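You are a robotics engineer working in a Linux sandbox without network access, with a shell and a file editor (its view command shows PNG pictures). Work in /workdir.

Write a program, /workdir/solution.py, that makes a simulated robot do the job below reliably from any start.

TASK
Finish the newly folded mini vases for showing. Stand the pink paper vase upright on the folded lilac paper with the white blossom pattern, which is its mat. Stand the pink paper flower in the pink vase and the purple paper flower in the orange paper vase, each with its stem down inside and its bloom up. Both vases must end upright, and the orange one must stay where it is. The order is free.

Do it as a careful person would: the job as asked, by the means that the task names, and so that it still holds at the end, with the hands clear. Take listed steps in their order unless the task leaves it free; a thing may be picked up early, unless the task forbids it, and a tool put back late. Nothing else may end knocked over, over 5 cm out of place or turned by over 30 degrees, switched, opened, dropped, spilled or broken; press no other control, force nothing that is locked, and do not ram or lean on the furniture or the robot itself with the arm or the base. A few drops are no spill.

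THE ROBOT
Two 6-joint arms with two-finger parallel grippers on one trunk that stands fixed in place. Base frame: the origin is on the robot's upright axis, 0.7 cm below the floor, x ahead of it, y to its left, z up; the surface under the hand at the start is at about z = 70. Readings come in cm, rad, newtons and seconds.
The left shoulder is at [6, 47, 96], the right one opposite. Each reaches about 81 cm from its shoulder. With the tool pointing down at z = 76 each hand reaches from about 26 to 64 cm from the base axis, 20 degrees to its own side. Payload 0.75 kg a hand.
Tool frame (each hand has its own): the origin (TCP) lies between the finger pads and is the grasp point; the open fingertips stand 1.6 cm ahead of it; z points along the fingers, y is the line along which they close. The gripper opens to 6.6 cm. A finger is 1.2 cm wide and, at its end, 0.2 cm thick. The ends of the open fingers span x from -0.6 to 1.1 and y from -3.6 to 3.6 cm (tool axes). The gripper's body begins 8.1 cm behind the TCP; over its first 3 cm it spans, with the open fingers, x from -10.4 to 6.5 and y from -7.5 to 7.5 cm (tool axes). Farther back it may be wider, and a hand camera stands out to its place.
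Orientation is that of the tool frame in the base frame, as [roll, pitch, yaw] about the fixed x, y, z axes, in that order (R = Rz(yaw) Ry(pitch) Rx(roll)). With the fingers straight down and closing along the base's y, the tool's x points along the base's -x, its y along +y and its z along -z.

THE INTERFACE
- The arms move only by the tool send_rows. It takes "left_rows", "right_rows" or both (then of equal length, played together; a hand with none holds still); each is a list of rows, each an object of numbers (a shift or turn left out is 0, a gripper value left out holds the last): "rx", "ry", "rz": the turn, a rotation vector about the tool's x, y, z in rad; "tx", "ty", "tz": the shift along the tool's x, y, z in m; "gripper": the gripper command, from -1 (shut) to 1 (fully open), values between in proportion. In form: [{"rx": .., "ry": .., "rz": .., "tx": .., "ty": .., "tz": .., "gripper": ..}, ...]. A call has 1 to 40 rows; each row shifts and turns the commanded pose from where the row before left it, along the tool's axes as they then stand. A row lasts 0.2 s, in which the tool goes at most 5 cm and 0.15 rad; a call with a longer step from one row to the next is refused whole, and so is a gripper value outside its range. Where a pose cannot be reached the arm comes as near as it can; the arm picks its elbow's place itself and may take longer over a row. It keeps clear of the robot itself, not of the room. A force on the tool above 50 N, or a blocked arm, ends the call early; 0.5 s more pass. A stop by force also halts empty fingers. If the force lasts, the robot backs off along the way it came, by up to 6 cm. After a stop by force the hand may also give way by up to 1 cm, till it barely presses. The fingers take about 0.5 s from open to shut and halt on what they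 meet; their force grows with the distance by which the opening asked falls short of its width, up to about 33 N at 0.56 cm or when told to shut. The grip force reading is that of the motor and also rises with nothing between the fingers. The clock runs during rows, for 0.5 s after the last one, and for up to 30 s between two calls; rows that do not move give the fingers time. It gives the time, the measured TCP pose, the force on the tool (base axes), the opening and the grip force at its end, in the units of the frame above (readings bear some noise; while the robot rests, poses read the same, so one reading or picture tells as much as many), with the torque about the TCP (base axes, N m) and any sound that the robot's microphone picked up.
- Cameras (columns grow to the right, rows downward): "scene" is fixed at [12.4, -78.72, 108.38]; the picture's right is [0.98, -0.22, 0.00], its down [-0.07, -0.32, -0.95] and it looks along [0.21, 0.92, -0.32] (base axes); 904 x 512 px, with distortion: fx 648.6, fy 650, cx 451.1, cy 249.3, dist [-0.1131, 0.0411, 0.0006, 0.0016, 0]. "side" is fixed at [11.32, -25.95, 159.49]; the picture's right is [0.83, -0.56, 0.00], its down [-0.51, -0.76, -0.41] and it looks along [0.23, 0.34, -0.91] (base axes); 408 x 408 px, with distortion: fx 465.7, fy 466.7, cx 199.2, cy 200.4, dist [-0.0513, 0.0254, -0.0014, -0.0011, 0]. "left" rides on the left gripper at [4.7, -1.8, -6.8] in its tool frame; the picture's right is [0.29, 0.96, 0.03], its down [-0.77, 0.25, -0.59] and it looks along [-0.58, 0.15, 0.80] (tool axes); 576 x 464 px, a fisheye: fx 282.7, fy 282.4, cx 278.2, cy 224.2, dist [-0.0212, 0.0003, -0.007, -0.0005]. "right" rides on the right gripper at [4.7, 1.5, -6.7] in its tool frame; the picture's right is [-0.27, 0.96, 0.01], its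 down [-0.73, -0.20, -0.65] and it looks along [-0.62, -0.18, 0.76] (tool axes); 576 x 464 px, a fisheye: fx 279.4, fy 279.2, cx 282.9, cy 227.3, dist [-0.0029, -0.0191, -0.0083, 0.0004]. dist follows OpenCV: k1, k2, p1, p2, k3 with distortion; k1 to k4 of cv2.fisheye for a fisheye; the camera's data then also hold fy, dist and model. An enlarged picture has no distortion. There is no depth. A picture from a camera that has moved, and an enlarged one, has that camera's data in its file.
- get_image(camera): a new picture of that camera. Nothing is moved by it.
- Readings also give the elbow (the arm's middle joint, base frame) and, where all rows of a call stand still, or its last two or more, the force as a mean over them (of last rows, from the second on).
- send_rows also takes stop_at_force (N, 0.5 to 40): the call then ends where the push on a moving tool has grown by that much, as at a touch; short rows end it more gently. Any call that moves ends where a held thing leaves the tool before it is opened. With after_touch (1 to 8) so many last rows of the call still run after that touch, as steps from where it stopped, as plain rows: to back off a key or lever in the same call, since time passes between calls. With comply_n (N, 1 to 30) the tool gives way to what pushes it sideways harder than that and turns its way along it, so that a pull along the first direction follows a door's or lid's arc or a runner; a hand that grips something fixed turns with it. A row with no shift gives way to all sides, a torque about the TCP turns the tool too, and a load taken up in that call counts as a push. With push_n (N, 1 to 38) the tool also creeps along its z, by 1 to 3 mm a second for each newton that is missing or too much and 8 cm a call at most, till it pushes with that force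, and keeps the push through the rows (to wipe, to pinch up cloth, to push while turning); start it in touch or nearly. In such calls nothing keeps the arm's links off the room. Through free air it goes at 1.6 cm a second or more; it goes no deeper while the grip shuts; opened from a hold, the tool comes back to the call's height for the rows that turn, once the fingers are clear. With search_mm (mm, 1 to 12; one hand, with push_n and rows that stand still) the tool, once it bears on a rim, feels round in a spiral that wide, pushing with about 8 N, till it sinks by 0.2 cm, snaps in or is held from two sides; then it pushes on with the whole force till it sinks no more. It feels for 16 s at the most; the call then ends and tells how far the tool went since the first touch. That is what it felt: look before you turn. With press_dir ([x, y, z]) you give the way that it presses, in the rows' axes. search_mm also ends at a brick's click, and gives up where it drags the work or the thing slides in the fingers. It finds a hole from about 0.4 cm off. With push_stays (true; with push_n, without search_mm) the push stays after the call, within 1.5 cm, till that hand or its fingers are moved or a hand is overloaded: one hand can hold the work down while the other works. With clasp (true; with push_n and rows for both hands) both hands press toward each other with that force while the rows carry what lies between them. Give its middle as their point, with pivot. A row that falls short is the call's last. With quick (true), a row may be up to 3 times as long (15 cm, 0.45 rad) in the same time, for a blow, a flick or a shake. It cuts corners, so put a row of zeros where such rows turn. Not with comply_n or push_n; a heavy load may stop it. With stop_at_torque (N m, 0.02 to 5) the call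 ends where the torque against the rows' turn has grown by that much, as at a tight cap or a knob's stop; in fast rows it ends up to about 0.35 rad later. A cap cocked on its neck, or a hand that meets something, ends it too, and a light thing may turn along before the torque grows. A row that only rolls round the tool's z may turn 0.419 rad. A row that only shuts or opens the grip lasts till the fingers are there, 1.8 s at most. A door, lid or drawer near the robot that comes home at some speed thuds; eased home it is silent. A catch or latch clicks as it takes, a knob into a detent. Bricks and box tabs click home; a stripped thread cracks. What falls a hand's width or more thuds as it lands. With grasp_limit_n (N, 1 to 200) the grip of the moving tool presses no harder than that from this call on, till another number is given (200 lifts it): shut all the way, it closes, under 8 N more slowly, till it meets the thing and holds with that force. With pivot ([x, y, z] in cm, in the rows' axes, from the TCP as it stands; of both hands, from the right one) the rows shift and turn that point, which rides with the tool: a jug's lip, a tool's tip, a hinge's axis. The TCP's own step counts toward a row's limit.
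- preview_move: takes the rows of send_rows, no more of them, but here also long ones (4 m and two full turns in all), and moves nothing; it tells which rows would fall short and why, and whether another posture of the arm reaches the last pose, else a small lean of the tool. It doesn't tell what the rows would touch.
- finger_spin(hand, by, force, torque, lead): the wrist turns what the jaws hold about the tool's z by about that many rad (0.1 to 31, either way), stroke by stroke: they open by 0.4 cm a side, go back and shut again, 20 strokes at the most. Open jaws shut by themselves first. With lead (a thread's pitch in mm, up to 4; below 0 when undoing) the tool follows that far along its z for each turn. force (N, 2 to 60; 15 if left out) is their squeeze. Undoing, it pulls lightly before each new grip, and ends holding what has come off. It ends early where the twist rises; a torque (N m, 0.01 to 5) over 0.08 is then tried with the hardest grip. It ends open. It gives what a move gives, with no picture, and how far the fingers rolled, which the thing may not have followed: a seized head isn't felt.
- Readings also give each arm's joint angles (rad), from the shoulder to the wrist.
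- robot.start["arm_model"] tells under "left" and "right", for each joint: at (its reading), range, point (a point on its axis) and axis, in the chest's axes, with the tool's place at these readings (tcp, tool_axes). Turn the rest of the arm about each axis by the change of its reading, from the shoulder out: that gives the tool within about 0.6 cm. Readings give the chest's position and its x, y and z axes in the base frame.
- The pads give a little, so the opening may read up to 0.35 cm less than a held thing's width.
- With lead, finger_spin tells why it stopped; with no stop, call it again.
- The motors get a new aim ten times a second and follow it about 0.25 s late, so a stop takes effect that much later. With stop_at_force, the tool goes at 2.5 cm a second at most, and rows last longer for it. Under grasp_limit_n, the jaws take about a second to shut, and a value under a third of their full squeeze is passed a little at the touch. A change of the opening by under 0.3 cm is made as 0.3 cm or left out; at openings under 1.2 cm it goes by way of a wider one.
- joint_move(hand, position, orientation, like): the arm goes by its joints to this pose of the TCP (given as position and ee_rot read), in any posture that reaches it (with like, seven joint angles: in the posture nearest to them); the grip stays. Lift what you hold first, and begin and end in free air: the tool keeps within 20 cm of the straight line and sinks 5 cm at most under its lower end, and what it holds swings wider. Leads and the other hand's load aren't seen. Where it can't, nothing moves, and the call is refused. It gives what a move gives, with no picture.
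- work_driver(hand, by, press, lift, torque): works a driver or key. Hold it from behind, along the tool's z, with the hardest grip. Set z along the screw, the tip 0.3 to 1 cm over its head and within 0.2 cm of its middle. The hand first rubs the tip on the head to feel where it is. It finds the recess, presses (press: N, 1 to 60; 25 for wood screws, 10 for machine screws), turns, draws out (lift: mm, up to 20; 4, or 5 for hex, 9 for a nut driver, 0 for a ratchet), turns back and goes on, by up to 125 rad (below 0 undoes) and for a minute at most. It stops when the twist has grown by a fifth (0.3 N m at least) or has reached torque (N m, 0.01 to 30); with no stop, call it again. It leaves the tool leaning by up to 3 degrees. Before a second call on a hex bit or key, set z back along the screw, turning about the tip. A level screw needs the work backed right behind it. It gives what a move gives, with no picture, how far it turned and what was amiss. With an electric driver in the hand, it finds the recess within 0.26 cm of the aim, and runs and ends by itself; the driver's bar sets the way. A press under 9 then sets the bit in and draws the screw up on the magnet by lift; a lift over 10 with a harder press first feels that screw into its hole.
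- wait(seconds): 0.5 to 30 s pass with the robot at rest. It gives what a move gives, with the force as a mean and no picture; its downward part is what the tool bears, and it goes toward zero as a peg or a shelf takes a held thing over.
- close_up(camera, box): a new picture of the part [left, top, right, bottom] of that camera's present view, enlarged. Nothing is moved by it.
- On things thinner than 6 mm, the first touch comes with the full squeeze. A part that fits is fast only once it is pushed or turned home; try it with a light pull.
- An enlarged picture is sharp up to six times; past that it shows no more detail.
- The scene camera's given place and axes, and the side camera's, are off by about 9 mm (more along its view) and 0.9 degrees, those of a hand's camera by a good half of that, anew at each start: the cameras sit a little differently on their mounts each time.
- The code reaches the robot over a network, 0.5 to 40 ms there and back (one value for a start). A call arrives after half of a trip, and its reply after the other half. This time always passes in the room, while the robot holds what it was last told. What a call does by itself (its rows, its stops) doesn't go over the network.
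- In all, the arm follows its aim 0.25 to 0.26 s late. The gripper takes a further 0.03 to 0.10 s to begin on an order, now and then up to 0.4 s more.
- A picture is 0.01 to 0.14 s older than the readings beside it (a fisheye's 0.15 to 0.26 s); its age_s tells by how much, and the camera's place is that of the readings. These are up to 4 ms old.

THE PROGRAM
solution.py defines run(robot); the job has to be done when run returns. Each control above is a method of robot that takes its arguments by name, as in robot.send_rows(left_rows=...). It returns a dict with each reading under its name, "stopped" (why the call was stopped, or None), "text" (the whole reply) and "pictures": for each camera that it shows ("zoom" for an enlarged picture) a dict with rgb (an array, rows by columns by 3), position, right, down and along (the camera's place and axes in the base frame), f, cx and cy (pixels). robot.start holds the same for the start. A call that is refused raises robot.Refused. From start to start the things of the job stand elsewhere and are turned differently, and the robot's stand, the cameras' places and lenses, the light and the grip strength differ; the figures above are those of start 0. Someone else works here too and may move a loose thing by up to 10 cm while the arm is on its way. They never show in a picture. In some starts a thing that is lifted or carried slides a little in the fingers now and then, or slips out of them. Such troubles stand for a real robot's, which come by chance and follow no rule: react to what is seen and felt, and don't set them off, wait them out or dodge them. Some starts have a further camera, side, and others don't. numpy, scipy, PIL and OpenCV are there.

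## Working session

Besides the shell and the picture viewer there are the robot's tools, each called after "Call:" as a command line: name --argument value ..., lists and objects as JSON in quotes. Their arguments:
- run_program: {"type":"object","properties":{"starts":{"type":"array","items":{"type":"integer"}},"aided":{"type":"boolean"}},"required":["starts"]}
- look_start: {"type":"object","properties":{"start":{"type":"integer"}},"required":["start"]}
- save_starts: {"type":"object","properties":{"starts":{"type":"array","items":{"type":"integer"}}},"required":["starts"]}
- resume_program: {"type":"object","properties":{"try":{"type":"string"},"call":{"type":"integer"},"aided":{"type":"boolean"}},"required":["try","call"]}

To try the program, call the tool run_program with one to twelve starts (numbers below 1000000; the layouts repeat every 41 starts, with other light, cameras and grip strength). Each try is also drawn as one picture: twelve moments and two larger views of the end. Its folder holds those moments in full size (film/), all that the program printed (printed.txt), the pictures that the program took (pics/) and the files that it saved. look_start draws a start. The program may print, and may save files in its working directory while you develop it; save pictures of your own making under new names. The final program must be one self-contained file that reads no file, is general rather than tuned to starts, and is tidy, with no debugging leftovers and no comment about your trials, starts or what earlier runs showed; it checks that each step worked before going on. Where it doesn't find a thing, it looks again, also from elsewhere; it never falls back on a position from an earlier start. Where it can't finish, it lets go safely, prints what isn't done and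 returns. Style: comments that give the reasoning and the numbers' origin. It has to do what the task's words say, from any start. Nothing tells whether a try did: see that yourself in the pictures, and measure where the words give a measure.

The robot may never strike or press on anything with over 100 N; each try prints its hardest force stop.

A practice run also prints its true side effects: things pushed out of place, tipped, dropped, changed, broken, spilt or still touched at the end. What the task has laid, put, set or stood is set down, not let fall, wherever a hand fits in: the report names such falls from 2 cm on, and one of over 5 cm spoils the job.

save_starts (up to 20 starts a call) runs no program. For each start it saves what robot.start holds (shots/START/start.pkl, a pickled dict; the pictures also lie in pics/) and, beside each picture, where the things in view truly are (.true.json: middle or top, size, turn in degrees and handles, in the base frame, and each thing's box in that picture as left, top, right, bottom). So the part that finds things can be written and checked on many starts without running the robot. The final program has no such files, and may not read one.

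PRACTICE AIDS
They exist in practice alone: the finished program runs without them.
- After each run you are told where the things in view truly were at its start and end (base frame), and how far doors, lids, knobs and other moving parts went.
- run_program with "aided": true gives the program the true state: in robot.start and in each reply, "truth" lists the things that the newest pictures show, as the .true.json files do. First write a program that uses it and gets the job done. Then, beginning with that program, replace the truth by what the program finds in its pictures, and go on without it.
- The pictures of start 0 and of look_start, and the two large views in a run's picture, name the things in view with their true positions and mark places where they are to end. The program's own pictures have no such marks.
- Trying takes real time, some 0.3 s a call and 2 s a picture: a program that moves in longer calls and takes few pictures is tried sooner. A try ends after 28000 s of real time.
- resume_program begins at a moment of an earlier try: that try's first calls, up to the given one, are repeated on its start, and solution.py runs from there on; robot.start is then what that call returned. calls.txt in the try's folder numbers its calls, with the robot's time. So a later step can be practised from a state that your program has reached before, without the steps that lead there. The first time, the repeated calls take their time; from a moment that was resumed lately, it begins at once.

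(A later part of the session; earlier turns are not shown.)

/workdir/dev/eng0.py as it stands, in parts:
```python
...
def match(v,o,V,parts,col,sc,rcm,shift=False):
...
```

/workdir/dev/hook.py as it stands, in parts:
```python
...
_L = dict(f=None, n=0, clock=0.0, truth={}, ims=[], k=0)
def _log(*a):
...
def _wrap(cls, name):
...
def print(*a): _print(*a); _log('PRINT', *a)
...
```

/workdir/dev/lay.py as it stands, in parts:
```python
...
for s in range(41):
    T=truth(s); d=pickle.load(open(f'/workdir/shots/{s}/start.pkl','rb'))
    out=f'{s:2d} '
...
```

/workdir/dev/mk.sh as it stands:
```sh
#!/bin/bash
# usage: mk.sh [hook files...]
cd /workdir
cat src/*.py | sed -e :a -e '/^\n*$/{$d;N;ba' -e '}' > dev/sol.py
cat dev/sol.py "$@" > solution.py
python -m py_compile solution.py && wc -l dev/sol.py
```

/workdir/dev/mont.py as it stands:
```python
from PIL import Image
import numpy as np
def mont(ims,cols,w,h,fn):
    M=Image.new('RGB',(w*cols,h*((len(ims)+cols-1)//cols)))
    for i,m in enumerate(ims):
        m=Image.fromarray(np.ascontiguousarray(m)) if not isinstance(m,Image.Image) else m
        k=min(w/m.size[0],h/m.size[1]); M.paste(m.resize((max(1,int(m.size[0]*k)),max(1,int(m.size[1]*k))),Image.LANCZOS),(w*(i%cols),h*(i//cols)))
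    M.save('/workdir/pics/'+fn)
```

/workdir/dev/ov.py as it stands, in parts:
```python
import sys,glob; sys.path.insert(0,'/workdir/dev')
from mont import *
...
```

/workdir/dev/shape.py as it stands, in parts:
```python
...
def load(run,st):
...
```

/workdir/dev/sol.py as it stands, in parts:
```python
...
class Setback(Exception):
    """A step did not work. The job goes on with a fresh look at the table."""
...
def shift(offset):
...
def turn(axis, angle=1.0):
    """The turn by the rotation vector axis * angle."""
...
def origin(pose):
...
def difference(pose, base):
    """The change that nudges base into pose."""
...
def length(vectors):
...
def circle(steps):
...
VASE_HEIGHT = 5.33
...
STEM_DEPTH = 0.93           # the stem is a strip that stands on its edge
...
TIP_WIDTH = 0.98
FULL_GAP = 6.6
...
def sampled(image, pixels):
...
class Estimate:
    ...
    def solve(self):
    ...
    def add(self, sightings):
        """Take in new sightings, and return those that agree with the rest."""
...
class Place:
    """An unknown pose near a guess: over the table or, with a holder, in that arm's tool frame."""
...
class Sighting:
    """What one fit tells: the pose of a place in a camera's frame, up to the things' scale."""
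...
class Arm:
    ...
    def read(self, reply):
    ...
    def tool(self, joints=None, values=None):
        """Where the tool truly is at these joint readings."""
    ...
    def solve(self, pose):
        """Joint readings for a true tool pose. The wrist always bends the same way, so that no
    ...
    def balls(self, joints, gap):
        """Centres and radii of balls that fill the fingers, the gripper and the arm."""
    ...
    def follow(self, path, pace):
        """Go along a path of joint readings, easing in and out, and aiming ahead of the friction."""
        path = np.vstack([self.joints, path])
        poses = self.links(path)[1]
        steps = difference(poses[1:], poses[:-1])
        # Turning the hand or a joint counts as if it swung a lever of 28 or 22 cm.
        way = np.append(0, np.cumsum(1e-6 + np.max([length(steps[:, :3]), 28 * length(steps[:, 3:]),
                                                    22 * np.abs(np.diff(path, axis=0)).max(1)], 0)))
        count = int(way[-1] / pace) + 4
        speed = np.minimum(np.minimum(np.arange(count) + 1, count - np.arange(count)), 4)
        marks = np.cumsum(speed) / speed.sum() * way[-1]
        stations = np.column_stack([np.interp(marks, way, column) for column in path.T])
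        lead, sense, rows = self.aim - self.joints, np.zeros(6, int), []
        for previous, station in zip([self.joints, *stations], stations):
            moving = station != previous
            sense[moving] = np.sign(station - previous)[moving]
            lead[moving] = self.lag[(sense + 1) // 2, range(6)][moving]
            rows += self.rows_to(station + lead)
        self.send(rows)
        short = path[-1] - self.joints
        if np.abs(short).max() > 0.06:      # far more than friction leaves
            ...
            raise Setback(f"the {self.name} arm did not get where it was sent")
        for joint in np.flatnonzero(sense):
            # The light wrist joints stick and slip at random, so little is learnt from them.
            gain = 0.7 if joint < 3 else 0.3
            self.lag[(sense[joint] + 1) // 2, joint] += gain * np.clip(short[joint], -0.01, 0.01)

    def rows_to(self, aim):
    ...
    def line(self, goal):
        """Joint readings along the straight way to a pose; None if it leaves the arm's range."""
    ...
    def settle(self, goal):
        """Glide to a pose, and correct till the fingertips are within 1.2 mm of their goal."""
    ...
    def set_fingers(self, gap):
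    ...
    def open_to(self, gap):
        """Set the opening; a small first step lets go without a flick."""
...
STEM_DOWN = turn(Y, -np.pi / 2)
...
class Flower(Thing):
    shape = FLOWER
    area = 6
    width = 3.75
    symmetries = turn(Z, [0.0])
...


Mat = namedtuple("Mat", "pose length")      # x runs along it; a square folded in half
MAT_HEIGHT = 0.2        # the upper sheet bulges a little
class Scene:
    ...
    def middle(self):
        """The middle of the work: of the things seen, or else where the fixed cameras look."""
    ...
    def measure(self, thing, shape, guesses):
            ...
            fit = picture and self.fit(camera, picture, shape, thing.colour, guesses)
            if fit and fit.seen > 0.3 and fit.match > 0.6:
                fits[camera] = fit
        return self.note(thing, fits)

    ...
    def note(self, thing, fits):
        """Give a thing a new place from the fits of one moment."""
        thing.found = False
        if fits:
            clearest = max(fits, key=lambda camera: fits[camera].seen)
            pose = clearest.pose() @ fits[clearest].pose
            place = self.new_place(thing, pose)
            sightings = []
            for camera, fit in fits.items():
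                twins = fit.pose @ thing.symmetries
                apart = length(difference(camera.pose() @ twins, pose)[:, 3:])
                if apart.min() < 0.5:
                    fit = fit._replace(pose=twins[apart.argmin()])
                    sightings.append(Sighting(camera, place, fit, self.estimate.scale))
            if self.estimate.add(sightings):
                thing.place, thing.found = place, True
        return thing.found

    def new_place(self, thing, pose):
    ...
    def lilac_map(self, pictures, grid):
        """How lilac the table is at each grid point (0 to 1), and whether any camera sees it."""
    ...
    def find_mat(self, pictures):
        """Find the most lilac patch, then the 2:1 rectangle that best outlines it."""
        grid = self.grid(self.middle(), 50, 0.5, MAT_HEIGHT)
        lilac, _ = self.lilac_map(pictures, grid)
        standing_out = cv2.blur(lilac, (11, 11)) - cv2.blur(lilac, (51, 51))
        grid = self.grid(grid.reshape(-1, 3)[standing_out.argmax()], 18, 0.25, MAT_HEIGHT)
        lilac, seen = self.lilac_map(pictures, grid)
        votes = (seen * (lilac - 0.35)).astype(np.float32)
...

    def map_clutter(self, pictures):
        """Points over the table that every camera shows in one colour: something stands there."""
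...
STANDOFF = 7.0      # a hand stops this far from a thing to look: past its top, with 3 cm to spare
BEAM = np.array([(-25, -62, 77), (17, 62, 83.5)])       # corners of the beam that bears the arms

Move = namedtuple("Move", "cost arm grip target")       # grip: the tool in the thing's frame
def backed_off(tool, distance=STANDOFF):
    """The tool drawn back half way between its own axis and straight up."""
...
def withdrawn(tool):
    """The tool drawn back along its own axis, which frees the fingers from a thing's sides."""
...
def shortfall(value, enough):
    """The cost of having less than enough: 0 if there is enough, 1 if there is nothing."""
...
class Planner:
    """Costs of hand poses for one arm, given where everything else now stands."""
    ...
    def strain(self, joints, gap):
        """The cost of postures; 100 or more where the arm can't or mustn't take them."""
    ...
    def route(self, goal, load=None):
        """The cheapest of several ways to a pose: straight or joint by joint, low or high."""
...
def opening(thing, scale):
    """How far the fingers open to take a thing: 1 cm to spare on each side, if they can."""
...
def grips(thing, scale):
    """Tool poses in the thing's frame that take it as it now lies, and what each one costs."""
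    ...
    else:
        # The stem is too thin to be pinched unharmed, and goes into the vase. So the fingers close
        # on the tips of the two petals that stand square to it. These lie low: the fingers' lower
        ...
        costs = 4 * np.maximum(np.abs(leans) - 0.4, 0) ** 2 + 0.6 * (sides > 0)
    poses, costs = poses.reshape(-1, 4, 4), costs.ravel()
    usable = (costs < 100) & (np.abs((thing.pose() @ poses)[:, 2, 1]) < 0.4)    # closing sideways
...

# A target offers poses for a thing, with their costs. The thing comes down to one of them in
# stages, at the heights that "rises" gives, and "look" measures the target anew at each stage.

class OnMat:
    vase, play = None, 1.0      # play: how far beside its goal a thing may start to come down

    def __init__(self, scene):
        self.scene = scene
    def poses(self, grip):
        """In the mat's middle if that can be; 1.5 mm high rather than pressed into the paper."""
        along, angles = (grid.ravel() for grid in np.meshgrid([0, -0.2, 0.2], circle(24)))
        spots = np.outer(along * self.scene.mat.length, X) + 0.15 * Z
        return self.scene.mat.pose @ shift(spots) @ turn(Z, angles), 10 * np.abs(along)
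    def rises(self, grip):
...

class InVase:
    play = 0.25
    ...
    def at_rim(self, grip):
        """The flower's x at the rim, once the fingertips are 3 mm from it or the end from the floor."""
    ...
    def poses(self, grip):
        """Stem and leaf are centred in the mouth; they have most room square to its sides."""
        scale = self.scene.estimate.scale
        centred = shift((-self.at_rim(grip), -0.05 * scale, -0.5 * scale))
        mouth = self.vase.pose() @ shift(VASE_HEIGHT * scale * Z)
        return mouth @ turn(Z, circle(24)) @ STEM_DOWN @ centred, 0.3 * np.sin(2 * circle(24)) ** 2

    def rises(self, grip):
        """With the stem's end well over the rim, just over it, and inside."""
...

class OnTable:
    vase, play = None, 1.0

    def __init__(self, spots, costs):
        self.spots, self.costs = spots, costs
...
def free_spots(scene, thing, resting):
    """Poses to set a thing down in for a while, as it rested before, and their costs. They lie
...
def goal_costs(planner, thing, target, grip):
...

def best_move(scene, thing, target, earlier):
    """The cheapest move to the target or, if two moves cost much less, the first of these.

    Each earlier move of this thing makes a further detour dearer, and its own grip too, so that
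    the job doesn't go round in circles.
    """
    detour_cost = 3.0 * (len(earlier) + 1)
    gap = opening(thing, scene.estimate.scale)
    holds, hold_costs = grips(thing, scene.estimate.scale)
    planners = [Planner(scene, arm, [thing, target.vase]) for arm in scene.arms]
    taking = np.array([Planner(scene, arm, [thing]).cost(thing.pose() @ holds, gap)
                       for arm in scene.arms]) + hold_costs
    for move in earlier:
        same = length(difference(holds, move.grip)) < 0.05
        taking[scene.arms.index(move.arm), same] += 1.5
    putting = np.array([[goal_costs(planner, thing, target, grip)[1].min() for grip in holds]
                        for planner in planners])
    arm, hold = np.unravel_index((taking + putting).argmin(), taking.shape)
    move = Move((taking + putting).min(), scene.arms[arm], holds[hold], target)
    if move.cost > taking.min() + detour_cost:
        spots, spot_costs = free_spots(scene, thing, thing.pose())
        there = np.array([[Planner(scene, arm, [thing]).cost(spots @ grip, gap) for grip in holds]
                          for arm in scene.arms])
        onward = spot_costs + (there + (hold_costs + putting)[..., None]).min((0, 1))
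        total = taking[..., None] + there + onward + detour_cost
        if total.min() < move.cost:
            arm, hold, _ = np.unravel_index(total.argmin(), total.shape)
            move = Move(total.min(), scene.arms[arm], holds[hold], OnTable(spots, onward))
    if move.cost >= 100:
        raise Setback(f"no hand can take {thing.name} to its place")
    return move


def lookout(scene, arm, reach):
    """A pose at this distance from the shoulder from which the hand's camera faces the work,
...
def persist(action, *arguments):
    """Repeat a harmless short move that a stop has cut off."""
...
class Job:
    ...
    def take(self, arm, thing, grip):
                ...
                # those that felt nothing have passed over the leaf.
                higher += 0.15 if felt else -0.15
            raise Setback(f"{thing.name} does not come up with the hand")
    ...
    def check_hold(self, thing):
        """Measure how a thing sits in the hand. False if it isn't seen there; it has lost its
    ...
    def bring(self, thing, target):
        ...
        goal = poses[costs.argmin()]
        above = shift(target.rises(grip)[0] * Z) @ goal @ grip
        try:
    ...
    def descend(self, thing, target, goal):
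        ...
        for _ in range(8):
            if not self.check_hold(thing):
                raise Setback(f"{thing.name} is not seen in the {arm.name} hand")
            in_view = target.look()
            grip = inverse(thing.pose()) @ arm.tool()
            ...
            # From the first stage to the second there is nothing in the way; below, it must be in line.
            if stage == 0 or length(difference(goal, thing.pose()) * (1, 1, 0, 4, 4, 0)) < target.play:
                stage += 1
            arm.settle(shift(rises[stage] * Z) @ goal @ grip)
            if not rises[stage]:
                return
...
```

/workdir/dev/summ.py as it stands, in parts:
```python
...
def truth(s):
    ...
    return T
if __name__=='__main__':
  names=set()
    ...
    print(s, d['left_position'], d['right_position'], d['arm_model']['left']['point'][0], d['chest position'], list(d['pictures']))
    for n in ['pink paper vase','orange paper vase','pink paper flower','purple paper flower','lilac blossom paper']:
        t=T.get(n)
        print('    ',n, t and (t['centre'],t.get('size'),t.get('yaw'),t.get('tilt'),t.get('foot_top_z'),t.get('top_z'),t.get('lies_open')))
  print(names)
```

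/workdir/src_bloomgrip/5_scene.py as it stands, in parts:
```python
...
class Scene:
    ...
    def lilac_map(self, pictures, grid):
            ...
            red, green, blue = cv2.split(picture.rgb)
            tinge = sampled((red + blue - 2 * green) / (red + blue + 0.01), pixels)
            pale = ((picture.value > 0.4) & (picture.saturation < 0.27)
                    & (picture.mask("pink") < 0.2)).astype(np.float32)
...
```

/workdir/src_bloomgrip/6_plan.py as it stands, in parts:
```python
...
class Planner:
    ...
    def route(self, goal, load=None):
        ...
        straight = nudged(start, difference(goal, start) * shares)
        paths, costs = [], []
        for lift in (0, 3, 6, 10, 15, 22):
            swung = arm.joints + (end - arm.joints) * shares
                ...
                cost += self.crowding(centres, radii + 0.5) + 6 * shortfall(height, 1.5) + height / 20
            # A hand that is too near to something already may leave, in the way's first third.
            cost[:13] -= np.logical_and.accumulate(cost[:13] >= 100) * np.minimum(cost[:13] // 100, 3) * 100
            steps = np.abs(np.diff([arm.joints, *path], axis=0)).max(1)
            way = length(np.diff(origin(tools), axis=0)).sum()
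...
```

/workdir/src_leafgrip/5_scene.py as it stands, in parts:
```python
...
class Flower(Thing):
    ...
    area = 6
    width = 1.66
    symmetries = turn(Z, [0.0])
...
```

```bash
cd /workdir && python - <<'E'
import re
def sub(f,a,b):
    s=open(f).read(); assert s.count(a)==1,(f,a,s.count(a)); open(f,'w').write(s.replace(a,b))
f='src/4_arm.py'
sub(f,'''        for joint in np.flatnonzero(sense):
            # The light wrist joints stick and slip at random, so little is learnt from them.
            gain = 0.7 if joint < 3 else 0.3
            self.lag[(sense[joint] + 1) // 2, joint] += gain * np.clip(short[joint], -0.01, 0.01)
''','''        # Part of a miss is chance, and part is the arm's weight, which acts whichever way it goes.
        self.lag += (0.35 * np.abs(sense) + np.outer([-0.15, 0.15], sense)) * short.clip(-0.01, 0.01)
''')
f='src/5_scene.py'
sub(f,'width = 3.75','width = 1.66')
sub(f,'''            if fit and fit.seen > 0.3 and fit.match > 0.6:
''','''            # The less of it shows, the better that part has to match.
            if fit and fit.seen > max(0.2, 0.95 - fit.match):
''')
sub(f,'''        thing.found = False
        if fits:
            clearest = max(fits, key=lambda camera: fits[camera].seen)
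            pose = clearest.pose() @ fits[clearest].pose
            place = self.new_place(thing, pose)
            sightings = []
            for camera, fit in fits.items():
                twins = fit.pose @ thing.symmetries
                apart = length(difference(camera.pose() @ twins, pose)[:, 3:])
                if apart.min() < 0.5:
                    fit = fit._replace(pose=twins[apart.argmin()])
                    sightings.append(Sighting(camera, place, fit, self.estimate.scale))
            if self.estimate.add(sightings):
                thing.place, thing.found = place, True
        return thing.found
''','''        def agreeing(pose):
            for camera, fit in fits.items():
                twins = fit.pose @ thing.symmetries
                angles = length(difference(camera.pose() @ twins, pose)[:, 3:])
                if angles.min() < 0.5:
                    yield camera, fit._replace(pose=twins[angles.argmin()])

        thing.found = False
        if fits:
            pose = max((camera.pose() @ fit.pose for camera, fit in
                        sorted(fits.items(), key=lambda pair: -pair[1].seen)),
                       key=lambda pose: sum(fit.seen ** 2 for _, fit in agreeing(pose)))
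            place = self.new_place(thing, pose)
            if self.estimate.add([Sighting(camera, place, fit, self.estimate.scale)
                                  for camera, fit in agreeing(pose)]):
                thing.place, thing.found = place, True
        return thing.found
''')
sub(f,'''        """Find the most lilac patch, then the 2:1 rectangle that best outlines it."""
        grid = self.grid(self.middle(), 50, 0.5, MAT_HEIGHT)
        lilac, _ = self.lilac_map(pictures, grid)
        standing_out = cv2.blur(lilac, (11, 11)) - cv2.blur(lilac, (51, 51))
        grid = self.grid(grid.reshape(-1, 3)[standing_out.argmax()], 18, 0.25, MAT_HEIGHT)
''','''        """Look for the mat where it last lay, and else round the most lilac patch."""
        if self.mat and self.outline_mat(pictures, origin(self.mat.pose)):
            return True
        grid = self.grid(self.middle(), 50, 0.5, MAT_HEIGHT)
        lilac, _ = self.lilac_map(pictures, grid)
        standing_out = cv2.blur(lilac, (11, 11)) - cv2.blur(lilac, (51, 51))
        return self.outline_mat(pictures, grid.reshape(-1, 3)[standing_out.argmax()])

    def outline_mat(self, pictures, spot):
        """Find the 2:1 rectangle that best outlines what is lilac near a spot."""
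        grid = self.grid(spot, 18, 0.25, MAT_HEIGHT)
''')
f='src/6_plan.py'
s=open(f).read()
a=s.index('        # The stem is too thin to be pinched'); b=s.index('    poses, costs = poses.reshape(-1, 4, 4), costs.ravel()')
s=s[:a]+'''        # The bare stem is too thin to be pinched unharmed, and the domed bloom squeezes out. So the
        # fingers close across the stem and the leaf's tip, square to the stem's bend there. Their
        # lower corner stays 3 mm over the table, whichever face of the flower is up.
        leans, sides = np.meshgrid(np.radians([-40, -25, 0, 12, 20, 28, 35, 42]), circle(2))
        spot = shift(scale * np.array([-0.3, 0.24, 0])) @ turn(Z, 0.14)
        if thing.pose()[2, 2] < 0:
            spot = spot @ shift(STEM_DEPTH * scale * Z) @ turn(X, np.pi)
        height = 0.3 + TIP_WIDTH / 2 * np.abs(np.sin(leans))[..., None]
        poses = spot @ shift(height * Z) @ turn(Y, leans) @ turn(Z, sides) @ down
        # With its camera on the stem's side, the hand later sees the stem go into the vase.
        costs = 4 * (np.abs(leans) - 0.49) ** 2 + 0.6 * (sides > 0)
'''+s[b:]
open(f,'w').write(s)
sub(f,'BEAM = np.array([(-25, -62, 77), (17, 62, 83.5)])       # corners of the beam that bears the arms',
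'''# The beam that bears the arms, and 1 cm round it: the robot shuns it by its own, inexact readings.
BEAM = np.array([(-25, -63, 76), (18, 63, 84.5)])''')
sub(f,'''# A target offers poses for a thing, with their costs. The thing comes down to one of them in
# stages, at the heights that "rises" gives, and "look" measures the target anew at each stage.

class OnMat:
    vase, play = None, 1.0      # play: how far beside its goal a thing may start to come down

''','''class Target:
    """Offers poses for a thing, with their costs. The thing comes down to one of them in stages,
    at the heights that "rises" gives, and "look" measures the target anew at each stage."""

    vase = None
    play = 1.0      # how far out of line a thing may be to go on to the next stage

    def raised(self, pose, rise):
        return shift(rise * Z) @ pose


class OnMat(Target):
''')
sub(f,'''        """In the mat's middle if that can be; 1.5 mm high rather than pressed into the paper."""''','''        """In the mat's middle if that can be; 4 mm high, as paper that is pressed on slides off."""''')
sub(f,'+ 0.15 * Z','+ 0.4 * Z')
sub(f,'class InVase:','class InVase(Target):')
sub(f,'''class OnTable:
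    vase, play = None, 1.0

''','''class OnTable(Target):
''')
sub(f,'''        """Stem and leaf are centred in the mouth; they have most room square to its sides."""
        scale = self.scene.estimate.scale
        centred = shift((-self.at_rim(grip), -0.05 * scale, -0.5 * scale))
        mouth = self.vase.pose() @ shift(VASE_HEIGHT * scale * Z)
        return mouth @ turn(Z, circle(24)) @ STEM_DOWN @ centred, 0.3 * np.sin(2 * circle(24)) ** 2
''','''        """Stem and leaf have most room square to the mouth's sides. A flower that tips onto an
        opening finger drags the vase over, so it leans 10 degrees away from the hand, and stands
        2.5 mm towards it to have room to tip clear."""
        scale, side = self.scene.estimate.scale, -np.sign(grip[2, 2])
        centre = np.array([self.at_rim(grip), 0.15 * scale, (STEM_DEPTH / 2 - 0.25 * side) * scale])
        leaning = STEM_DOWN @ turn(Y, np.radians(10) * side) @ shift(-centre)
        mouth = self.vase.pose() @ shift(VASE_HEIGHT * scale * Z)
        return mouth @ turn(Z, circle(24)) @ leaning, 0.6 * np.sin(2 * circle(24)) ** 2

    def raised(self, pose, rise):
        return pose @ shift(rise * X)
''')
s=open(f).read()
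a=s.index('def best_move'); b=s.index('def lookout')
s=s[:a]+'''def best_move(scene, thing, target, earlier):
    """The cheapest move to the target or, if two moves cost much less, the first of these.

    Each earlier move of this thing makes its grip dearer, and each detour a further one, so that
    the job doesn't go round in circles.
    """
    detour_cost = 3.0 * (1 + sum(isinstance(move.target, OnTable) for move in earlier))
    gap = opening(thing, scene.estimate.scale)
    holds, hold_costs = grips(thing, scene.estimate.scale)
    planners = [Planner(scene, arm, [thing]) for arm in scene.arms]
    taking = np.array([planner.cost(thing.pose() @ holds, gap) for planner in planners]) + hold_costs
    for move in earlier:
        taking[scene.arms.index(move.arm)] += 2.5 * shortfall(length(difference(holds, move.grip)), 0.6)
    putting = np.array([[goal_costs(Planner(scene, arm, [thing, target.vase]), thing, target, grip)[1].min()
                         for grip in holds] for arm in scene.arms])
    choices = [(target, taking + putting)]
    if (taking + putting).min() > taking.min() + detour_cost:
        spots, spot_costs = free_spots(scene, thing, thing.pose())
        there = np.array([[planner.cost(spots @ grip, gap) for grip in holds] for planner in planners])
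        onward = spot_costs + (there + (hold_costs + putting)[..., None]).min((0, 1))
        choices.append((OnTable(spots, onward), taking + (there + onward).min(-1) + detour_cost))
    moves = [Move(cost, scene.arms[arm], holds[hold], goal)
             for goal, costs in choices for (arm, hold), cost in np.ndenumerate(costs) if cost < 100]
    for move in sorted(moves, key=lambda move: move.cost):
        with contextlib.suppress(Setback):
            Planner(scene, move.arm).route(backed_off(thing.pose() @ move.grip))
            return move
    raise Setback(f"no hand can take {thing.name} to its place")


'''+s[b:]
open(f,'w').write(s)
f='src/7_job.py'
sub(f,'higher += 0.15 if felt else -0.15','higher += 0.15 if felt else -0.1')
sub(f,'above = shift(target.rises(grip)[0] * Z) @ goal @ grip','above = target.raised(goal, target.rises(grip)[0]) @ grip')
sub(f,'''            if not self.check_hold(thing):
                raise Setback(f"{thing.name} is not seen in the {arm.name} hand")
''','''            # To set a thing down it is enough to feel it; for the vase's mouth it has to be seen.
            if not self.check_hold(thing) and (target.vase or not thing.holder):
                raise Setback(f"{thing.name} is not seen in the {arm.name} hand")
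''')
sub(f,'''            if stage == 0 or length(difference(goal, thing.pose()) * (1, 1, 0, 4, 4, 0)) < target.play:
                stage += 1
            arm.settle(shift(rises[stage] * Z) @ goal @ grip)
''','''            off = difference(target.raised(goal, rises[stage]), thing.pose())
            if stage == 0 or length(off * (1, 1, 0, 4, 4, 0)) < target.play:
                stage += 1
            arm.settle(target.raised(goal, rises[stage]) @ grip)
''')
E
cat > dev/plan0.py <<'E'
import sys; sys.path.insert(0,'/workdir/dev')
from sol import *
from summ import truth
import pickle, time
class R:
    Refused=Exception
def setup(s):
    r=R(); r.start=pickle.load(open(f'/workdir/shots/{s}/start.pkl','rb')); T=truth(s)
    J=Job(r); E=J.estimate; sc=J.scene
    f=T.get('pink paper flower') or T['purple paper flower']
    E.values[0]=f['foot_top_z'][0]; E.values[1]=f['size'][0]/10
    for t in sc.things:
        tt=T.get(t.name[4:].replace(' ',' paper '))
        if tt:
            t.place=Place(E,shift((*tt['centre'][:2],E.table))@turn(Z,np.radians(tt['yaw'])),[1]*6); t.found=True; sc.footholds.append(np.array(tt['centre'][:2]))
    pics={c:c.lens for c in sc.cameras}
    return J,T,pics
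def prep(s):
    J,T,pics=setup(s); sc=J.scene
    ok=sc.find_mat(pics); sc.map_clutter(pics)
    m=T['lilac blossom paper']
    out=f"{s} mat {ok and round(length((origin(sc.mat.pose)-m['centre'])[:2]),1)} |"
    c=np.array(m['corners']); d=max(c[1]-c[0],c[2]-c[1],key=length); sc.mat=Mat(shift(m['centre'])@turn(Z,np.arctan2(d[1],d[0])),length(d)); sc.footholds.append(np.array(m['centre'][:2]))
    for a in 2*J.arms:
        try: a.joints=Planner(sc,a).route(lookout(sc,a,24))[-1]
        except Setback as e: out+=f' STUCK {a.name}'
    return J,out
if __name__=='__main__':
  for s in map(int,sys.argv[1:]):
    J,out=prep(s); sc=J.scene
    for t in J.steps:
        v=t.vase
        if not t.found or (v and not v.found): out+=' ?'; continue
        try:
            t0=time.time(); mv=best_move(sc,t,InVase(sc,v) if v else OnMat(sc),[])
            out+=f" {mv.arm.name[0]}{'T' if isinstance(mv.target,OnTable) else ''} {mv.cost:.1f}"+(f" a{np.degrees(np.arcsin(-mv.grip[0,2])):.0f}" if v else '')+(f" {time.time()-t0:.0f}s" if time.time()-t0>3 else '')+' |'
        except Setback as e: out+=' NONE |'
        t.place=Place(J.estimate,sc.mat.pose if not v else v.pose()@shift(5*Z)@STEM_DOWN,[1]*6)
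    print(out,flush=True)
E
dev/mk.sh; (python dev/plan0.py $(seq 0 20) > /tmp/p1 2>&1 &  python dev/plan0.py $(seq 21 40) > /tmp/p2 2>&1; wait); cat /tmp/p1 /tmp/p2
```

```text
1536 dev/sol.py
0 mat 1.9 | r 4.4 | r 1.4 a20 | l 3.6 a20 |
1 mat 1.4 | r 0.5 | r 0.2 a28 | l 0.0 a28 |
2 mat 1.9 | r 1.1 | r 0.4 a20 | l 7.4 a20 |
3 mat 0.4 | r 1.2 | r 0.3 a28 | l 3.1 a35 |
4 mat 0.9 | r 0.0 | rT 3.1 a-25 | l 0.9 a20 |
5 mat 1.3 | r 0.5 | r 0.5 a28 | ?
6 mat 1.7 | r 0.8 | r 0.3 a20 | l 0.2 a28 |
7 mat 0.5 | r 1.1 | rT 4.3 a-25 | lT 4.1 a-25 |
8 mat 0.8 | STUCK left STUCK left r 1.5 | r 0.3 a35 | NONE |
9 mat 1.4 | r 0.3 | r 0.2 a28 | l 0.2 a28 |
10 mat 3.0 | r 0.2 | r 0.0 a28 | ?
11 mat 2.4 | l 0.4 | l 0.0 a28 | l 0.1 a20 |
12 mat 0.3 | r 0.7 | r 0.9 a12 | lT 3.8 a-25 |
13 mat 0.8 | r 0.1 | r 0.2 a28 | l 11.0 a41 |
14 mat 0.1 | r 0.6 | r 0.1 a28 | l 0.2 a20 |
15 mat 1.7 | r 0.2 | rT 3.6 a-40 | ?
16 mat 1.0 | r 0.9 | r 0.2 a20 | l 0.4 a12 |
17 mat 1.3 | l 2.9 | rT 3.7 a-40 | l 0.2 a20 |
18 mat 1.5 | r 0.7 | r 0.6 a12 | l 0.1 a28 |
19 mat 1.1 | l 0.9 | r 0.5 a28 | l 2.4 a20 |
20 mat 1.8 | r 0.1 | rT 3.5 a-25 | l 0.5 a35 |
21 mat 0.6 | l 0.5 | rT 3.5 a-25 | NONE |
22 mat 1.7 | r 0.0 | r 0.0 a28 | lT 4.9 a-25 |
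23 mat 1.6 | r 4.0 | r 0.2 a28 | l 4.3 a28 |
24 mat 1.4 | r 0.9 | r 0.3 a20 | rT 6.0 a-40 |
25 mat 1.3 | r 0.1 | r 3.9 a20 | ?
26 mat 48.1 | l 0.8 | l 1.4 a35 | l 0.0 a28 |
27 mat 1.5 | r 0.3 | rT 4.3 a-25 | l 6.6 a28 |
28 mat 0.8 | r 0.9 | r 0.2 a28 | l 0.3 a20 |
29 mat 0.7 | r 0.9 | r 0.6 a20 | lT 4.4 a-25 |
30 mat 0.4 | l 0.0 | l 2.3 a-0 | l 2.8 a20 |
31 mat 3.9 | l 0.1 | lT 4.5 a-40 | l 1.3 a12 |
32 mat 0.9 | l 0.5 | r 0.5 a20 | l 0.0 a28 |
33 mat 1.8 | r 2.1 | rT 3.9 a-25 | l 0.8 a20 |
34 mat 0.4 | l 0.3 | l 0.9 a35 | l 0.2 a28 |
35 mat 1.8 | r 0.3 | r 0.2 a20 | rT 3.2 a-25 |
36 mat 0.3 | l 0.6 | r 1.2 a12 | l 9.5 a20 |
37 mat 1.3 | r 1.7 | r 0.5 a28 | l 0.4 a35 |
38 mat 0.5 | r 0.0 | r 0.2 a35 | l 0.7 a28 |
39 mat 1.5 | r 0.6 | r 0.2 a28 | r 3.7 a12 |
40 mat 1.8 | r 3.8 | r 8.2 a20 | l 5.4 a41 |
```

```bash
cd /workdir && python - <<'E'
import sys; sys.path.insert(0,'dev')
from plan0 import *
np.set_printoptions(linewidth=200,suppress=True,precision=2)
J,out=prep(8); sc=J.scene; a=J.arms[0]
g=lookout(sc,a,24); print(origin(g),a.solve(g),a.joints,origin(a.tool()),sc.middle())
P=Planner(sc,a); print(P.strain(np.array([a.joints,a.solve(g)]),6.6))
print([(c.name,origin(c.pose())) for c in sc.cameras])
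for s in range(41):
    r=pickle.load(open(f'shots/{s}/start.pkl','rb'))
    o=[]
    for n in ('scene','side'):
        if n in r['pictures']:
            p=np.array(r['pictures'][n]['position']); d=min(length(p-(6,47,96)),length(p-(6,-47,96)))
            if d<60: o.append(f"{n[:2]}{p.round().astype(int).tolist()}")
    if o: print(s,*o,end='; ')
J,out=prep(21); sc=J.scene; t=sc.things[3]; print('\n',t.pose(),J.estimate.table,J.estimate.scale)
holds,hc=grips(t,J.estimate.scale)
for a in J.arms:
    print(Planner(sc,a,[t]).cost(t.pose()@holds,opening(t,J.estimate.scale)))
    c,r=a.balls(a.solve(t.pose()@holds),3.7); print((length(c-c.clip(*BEAM))-r).min(-1))
    c,r=a.balls(a.solve(backed_off(t.pose()@holds)),3.7); print((length(c-c.clip(*BEAM))-r).min(-1))
E
python - <<'E'
import sys; sys.path.insert(0,'/workdir/dev')
from mont import *
mont([Image.open(f'/workdir/shots/{s}/pics/000_{c}.png') for s,c in ((21,'scene'),(26,'scene'),(8,'scene'),(8,'left'))],2,700,400,'a.png')
E
```

```text
[ 17.48  25.92 103.99] [ 0.98 -0.58  2.19  0.12  1.25 -0.42] [1.16 0.98 0.27 0.   1.91 1.16] [28.65 -4.6  97.38] [ 45.12 -24.75  77.1 ]
[1002.    0.]
[('scene', array([  11.96, -100.09,  121.28])), ('right', array([  0.73, -23.31, 108.97])), ('left', array([ 23.55,  -6.59, 103.87])), ('side', array([ 31.19, -30.64, 179.43]))]
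0 sc[12, -79, 108]; 1 sc[14, -81, 111]; 2 sc[-18, -49, 118]; 3 sc[35, 68, 126]; 5 sc[42, 68, 111]; 8 sc[12, -100, 121]; 9 sc[43, -82, 99]; 10 sc[-7, -81, 120]; 12 sc[46, 79, 107]; 17 sc[33, -76, 114]; 21 sc[40, 83, 106]; 23 sc[20, -67, 122]; 27 sc[29, 71, 99]; 28 sc[52, 63, 110]; 31 sc[-17, 76, 124]; 33 sc[12, -65, 105]; 34 sc[49, 86, 106]; 38 sc[59, 58, 103]; 39 sc[7, -77, 128]; 40 sc[27, 58, 108]; 
 [[-0.1   0.99  0.   24.3 ]
 [-0.99 -0.1   0.   15.7 ]
 [ 0.    0.    1.   70.  ]
 [ 0.    0.    0.    1.  ]] 70.0 1.04
[128.   118.52 116.26 115.65 115.26 114.9  114.71 115.19 118.4  118.47 116.28 115.87 115.68 115.46 115.26 115.22]
[-1.86 -1.77 -1.61 -1.54 -1.49 -1.44 -1.4  -1.36 -1.86 -1.77 -1.62 -1.54 -1.49 -1.44 -1.4  -1.37]
[-1.33  0.28  1.25  1.1   0.71  0.12 -0.53 -1.14 -1.36  0.27  1.25  1.11  0.73  0.14 -0.51 -1.12]
[1010.   1010.   1010.   1010.    125.23  115.99  115.42  115.52 1010.   1010.   1010.   1010.   1010.    116.12  115.45  115.21]
[-2.2  -2.2  -2.2  -1.76 -1.49 -1.44 -1.4  -1.36 -2.2  -2.2  -2.2  -1.94 -1.49 -1.44 -1.4  -1.37]
[-1.61 -1.5   0.2   1.1   0.71  0.12 -0.53 -1.14 -1.69 -1.5   0.04  1.06  0.73  0.14 -0.51 -1.12]
```

View /workdir/pics/a.png

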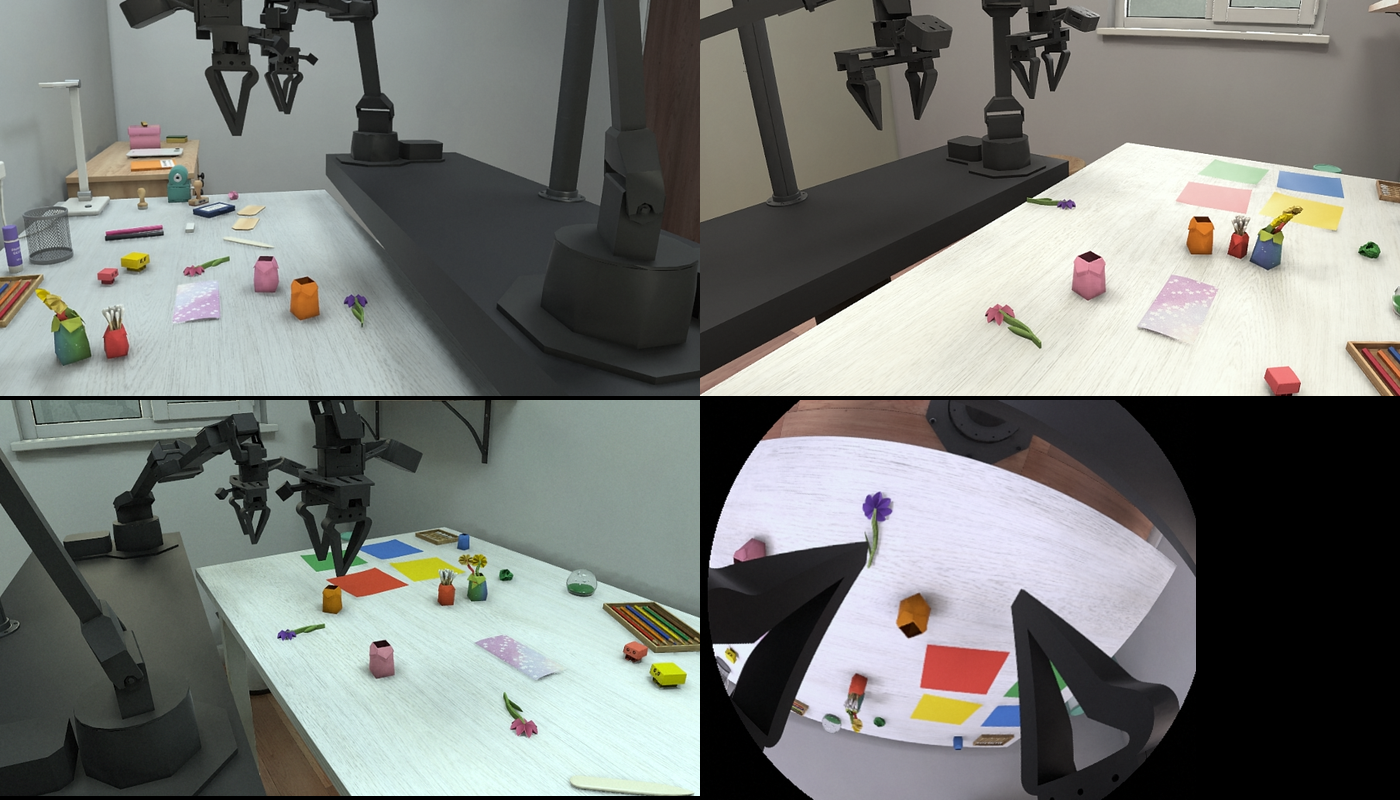

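```bash
cd /workdir && cat > dev/ed.py <<'E'
def sub(f,a,b):
    f='/workdir/src/'+f; s=open(f).read(); assert s.count(a)==1,(f,a,s.count(a)); open(f,'w').write(s.replace(a,b))
def between(f,a,b,new):
    f='/workdir/src/'+f; s=open(f).read(); assert s.count(a)==1,(f,a,s.count(a)); i=s.index(a); j=s.index(b,i); open(f,'w').write(s[:i]+new+s[j:])
E
PYTHONPATH=dev python - <<'E'
from ed import *
sub('5_scene.py','''            tinge = sampled((red + blue - 2 * green) / (red + blue + 0.01), pixels)
''','''            # Lilac has more red and blue than green; red paper that shines has more red only.
            tinge = np.minimum(red + blue - 2 * green, 4 * (blue - green)) / (red + blue + 0.01)
            tinge = sampled(tinge, pixels)
''')
sub('6_plan.py','''            # A hand that is too near to something already may leave, in the way's first third.
            cost[:13] -= np.logical_and.accumulate(cost[:13] >= 100) * np.minimum(cost[:13] // 100, 3) * 100
''','''            # An arm that is too near to something or to its limits may leave, in the way's first third.
            leaving = np.logical_and.accumulate(cost[:13] >= 100)
            cost[:13] -= leaving * np.minimum(cost[:13], present + 200) // 100 * 100
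''')
sub('6_plan.py','''        paths, costs = [], []
        for lift''','''        paths, costs, present = [], [], self.strain(arm.joints[None], arm.gap)
        for lift''')
between('6_plan.py','        leans, sides = np.meshgrid(np.radians([-40, -25, 0, 12','    poses, costs = poses.reshape','''        leans, sides, skews = np.meshgrid(np.radians([-40, -25, 0, 12, 20, 28, 35, 42]),
                                          circle(2), [0, -0.3, 0.3])
        spot = shift(scale * np.array([-0.3, 0.24, 0])) @ turn(Z, 0.14)
        if thing.pose()[2, 2] < 0:
            spot = spot @ shift(STEM_DEPTH * scale * Z) @ turn(X, np.pi)
        height = 0.3 + TIP_WIDTH / 2 * np.abs(np.sin(leans))[..., None]
        poses = spot @ shift(height * Z) @ turn(Z, skews) @ turn(Y, leans) @ turn(Z, sides) @ down
        # With its camera on the stem's side, the hand later sees the stem go into the vase.
        # A skew grip is less sure, and is only for where the hand has no room otherwise.
        costs = 4 * (np.abs(leans) - 0.49) ** 2 + 0.6 * (sides > 0) + 5 * (skews != 0)
''')
E
dev/mk.sh; (python dev/plan0.py $(seq 0 20) 41 42 > /tmp/p1 2>&1 &  python dev/plan0.py $(seq 21 40) 66 107 > /tmp/p2 2>&1; wait); cat /tmp/p1 /tmp/p2 | awk '{printf "%s:%s ",$1,$3}'; echo; grep -hE "^(0|41|1|42|4|8|21|25|66|107|13|36|40|2|27) " /tmp/p1 /tmp/p2; python - <<'E'
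import sys; sys.path.insert(0,'/workdir/dev')
from summ import truth
for s in (0,41,1,42,25,66,107):
    T=truth(s); print(s,[(T[n]['centre'],T[n]['yaw']) for n in ('pink paper vase','pink paper flower')], T['pink paper flower']['size'])
E
```

```text
1541 dev/sol.py
0:1.7 1:1.4 2:1.9 3:0.4 4:0.9 5:1.5 6:1.7 7:0.7 8:0.8 9:1.4 10:3.0 11:2.2 12:0.1 13:0.8 14:0.1 15:1.4 16:1.4 17:1.3 18:1.5 19:1.1 20:2.1 41:2.2 42:3.3 21:0.6 22:1.7 23:1.6 24:1.4 25:1.3 26:0.9 27:1.5 28:0.8 29:0.7 30:0.4 31:3.7 32:0.9 33:1.8 34:0.4 35:1.8 36:0.3 37:1.5 38:0.5 39:1.5 40:1.8 66:1.4 107:0.4 
0 mat 1.7 | r 4.4 | r 1.4 a20 | l 3.6 a20 |
1 mat 1.4 | r 0.5 | r 0.2 a28 | l 0.0 a28 |
2 mat 1.9 | r 1.1 | r 0.4 a20 | l 7.4 a20 |
4 mat 0.9 | r 0.0 | rT 3.1 a-25 | l 0.9 a20 |
8 mat 0.8 | r 1.5 | r 0.3 a35 | r 1.1 a20 |
13 mat 0.8 | r 0.1 | r 0.2 a28 | l 6.1 a34 |
41 mat 2.2 | r 0.2 | r 0.0 a28 | l 1.9 a20 |
42 mat 3.3 | r 0.5 | r 0.2 a28 | l 0.0 a28 |
21 mat 0.6 | l 0.5 | rT 3.5 a-25 | l 9.9 a25 |
25 mat 1.3 | r 0.1 | r 3.9 a20 | ?
27 mat 1.5 | r 0.3 | rT 4.3 a-25 | l 6.6 a28 |
36 mat 0.3 | l 0.6 | r 1.2 a12 | l 9.5 a20 |
40 mat 1.8 | r 3.8 | r 8.2 a20 | l 5.4 a41 |
66 mat 1.4 | r 0.1 | r 0.1 a35 | ?
107 mat 0.4 | r 0.1 | r 0.3 a28 | ?
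0 [([32.0, -13.2, 72.5], 102.0), ([39.9, -25.4, 70.5], 108.0)] [9.1, 3.4, 1.0]
41 [([32.0, -13.2, 72.5], 102.0), ([39.9, -25.4, 70.5], 108.0)] [9.1, 3.4, 1.0]
1 [([32.7, -16.8, 74.6], -111.0), ([38.5, -29.8, 72.5], 81.0)] [9.9, 3.7, 1.1]
42 [([32.7, -16.8, 74.6], -111.0), ([38.5, -29.8, 72.5], 81.0)] [9.9, 3.7, 1.1]
25 [([24.4, -84.4, 79.2], -37.0), ([10.2, -84.4, 77.0], -104.0)] [10.4, 3.9, 1.1]
66 [([24.4, -84.4, 79.2], -37.0), ([10.2, -84.4, 77.0], -104.0)] [10.4, 3.9, 1.1]
107 [([24.4, -84.4, 79.2], -37.0), ([10.2, -84.4, 77.0], -104.0)] [10.4, 3.9, 1.1]
```

```bash
cd /workdir
cat > dev/rel.py <<'E'

def _state(thing):
    v = _L['truth'].get(thing.vase.name[4:].replace(' ', ' paper ')); f = _L['truth'].get(thing.name[4:].replace(' ', ' paper '))
    return v, f
@_wrap(Job, 'release')
def _(old, self, arm, thing):
    if not thing.planted: return old(self, arm, thing)
    kind = VARIANT(self, thing); v0, f0 = _state(thing); out = []
    def st():
        v, f = _state(thing)
        out.append(f"v{v['tilt']}/{length(np.subtract(v['centre'], v0['centre'])):.1f} f{f['tilt']}/z{f['foot_top_z'][0] - v0['foot_top_z'][0]:.1f}")
    st()
    thing.place = Place(self.estimate, thing.pose(), [1] * 6)
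    if kind == 'a':
        arm.set_fingers(FULL_GAP); st(); arm.open_to(FULL_GAP)
    else:
        arm.set_fingers(arm.gap + 0.6); st()
    for goal in (withdrawn(arm.tool()), backed_off(arm.tool())):
        if arm.line(goal) is not None:
            persist(arm.glide, goal); break
    st(); _log('PRINT REL', kind, *out)
VARIANT = lambda job, thing: 'ab'[(int(job.arms[0].robot.start['left_position'][0] * 100) + (thing.colour == 'pink')) % 2]
E
dev/mk.sh dev/hook.py dev/rel.py
```

```text
1541 dev/sol.py
```

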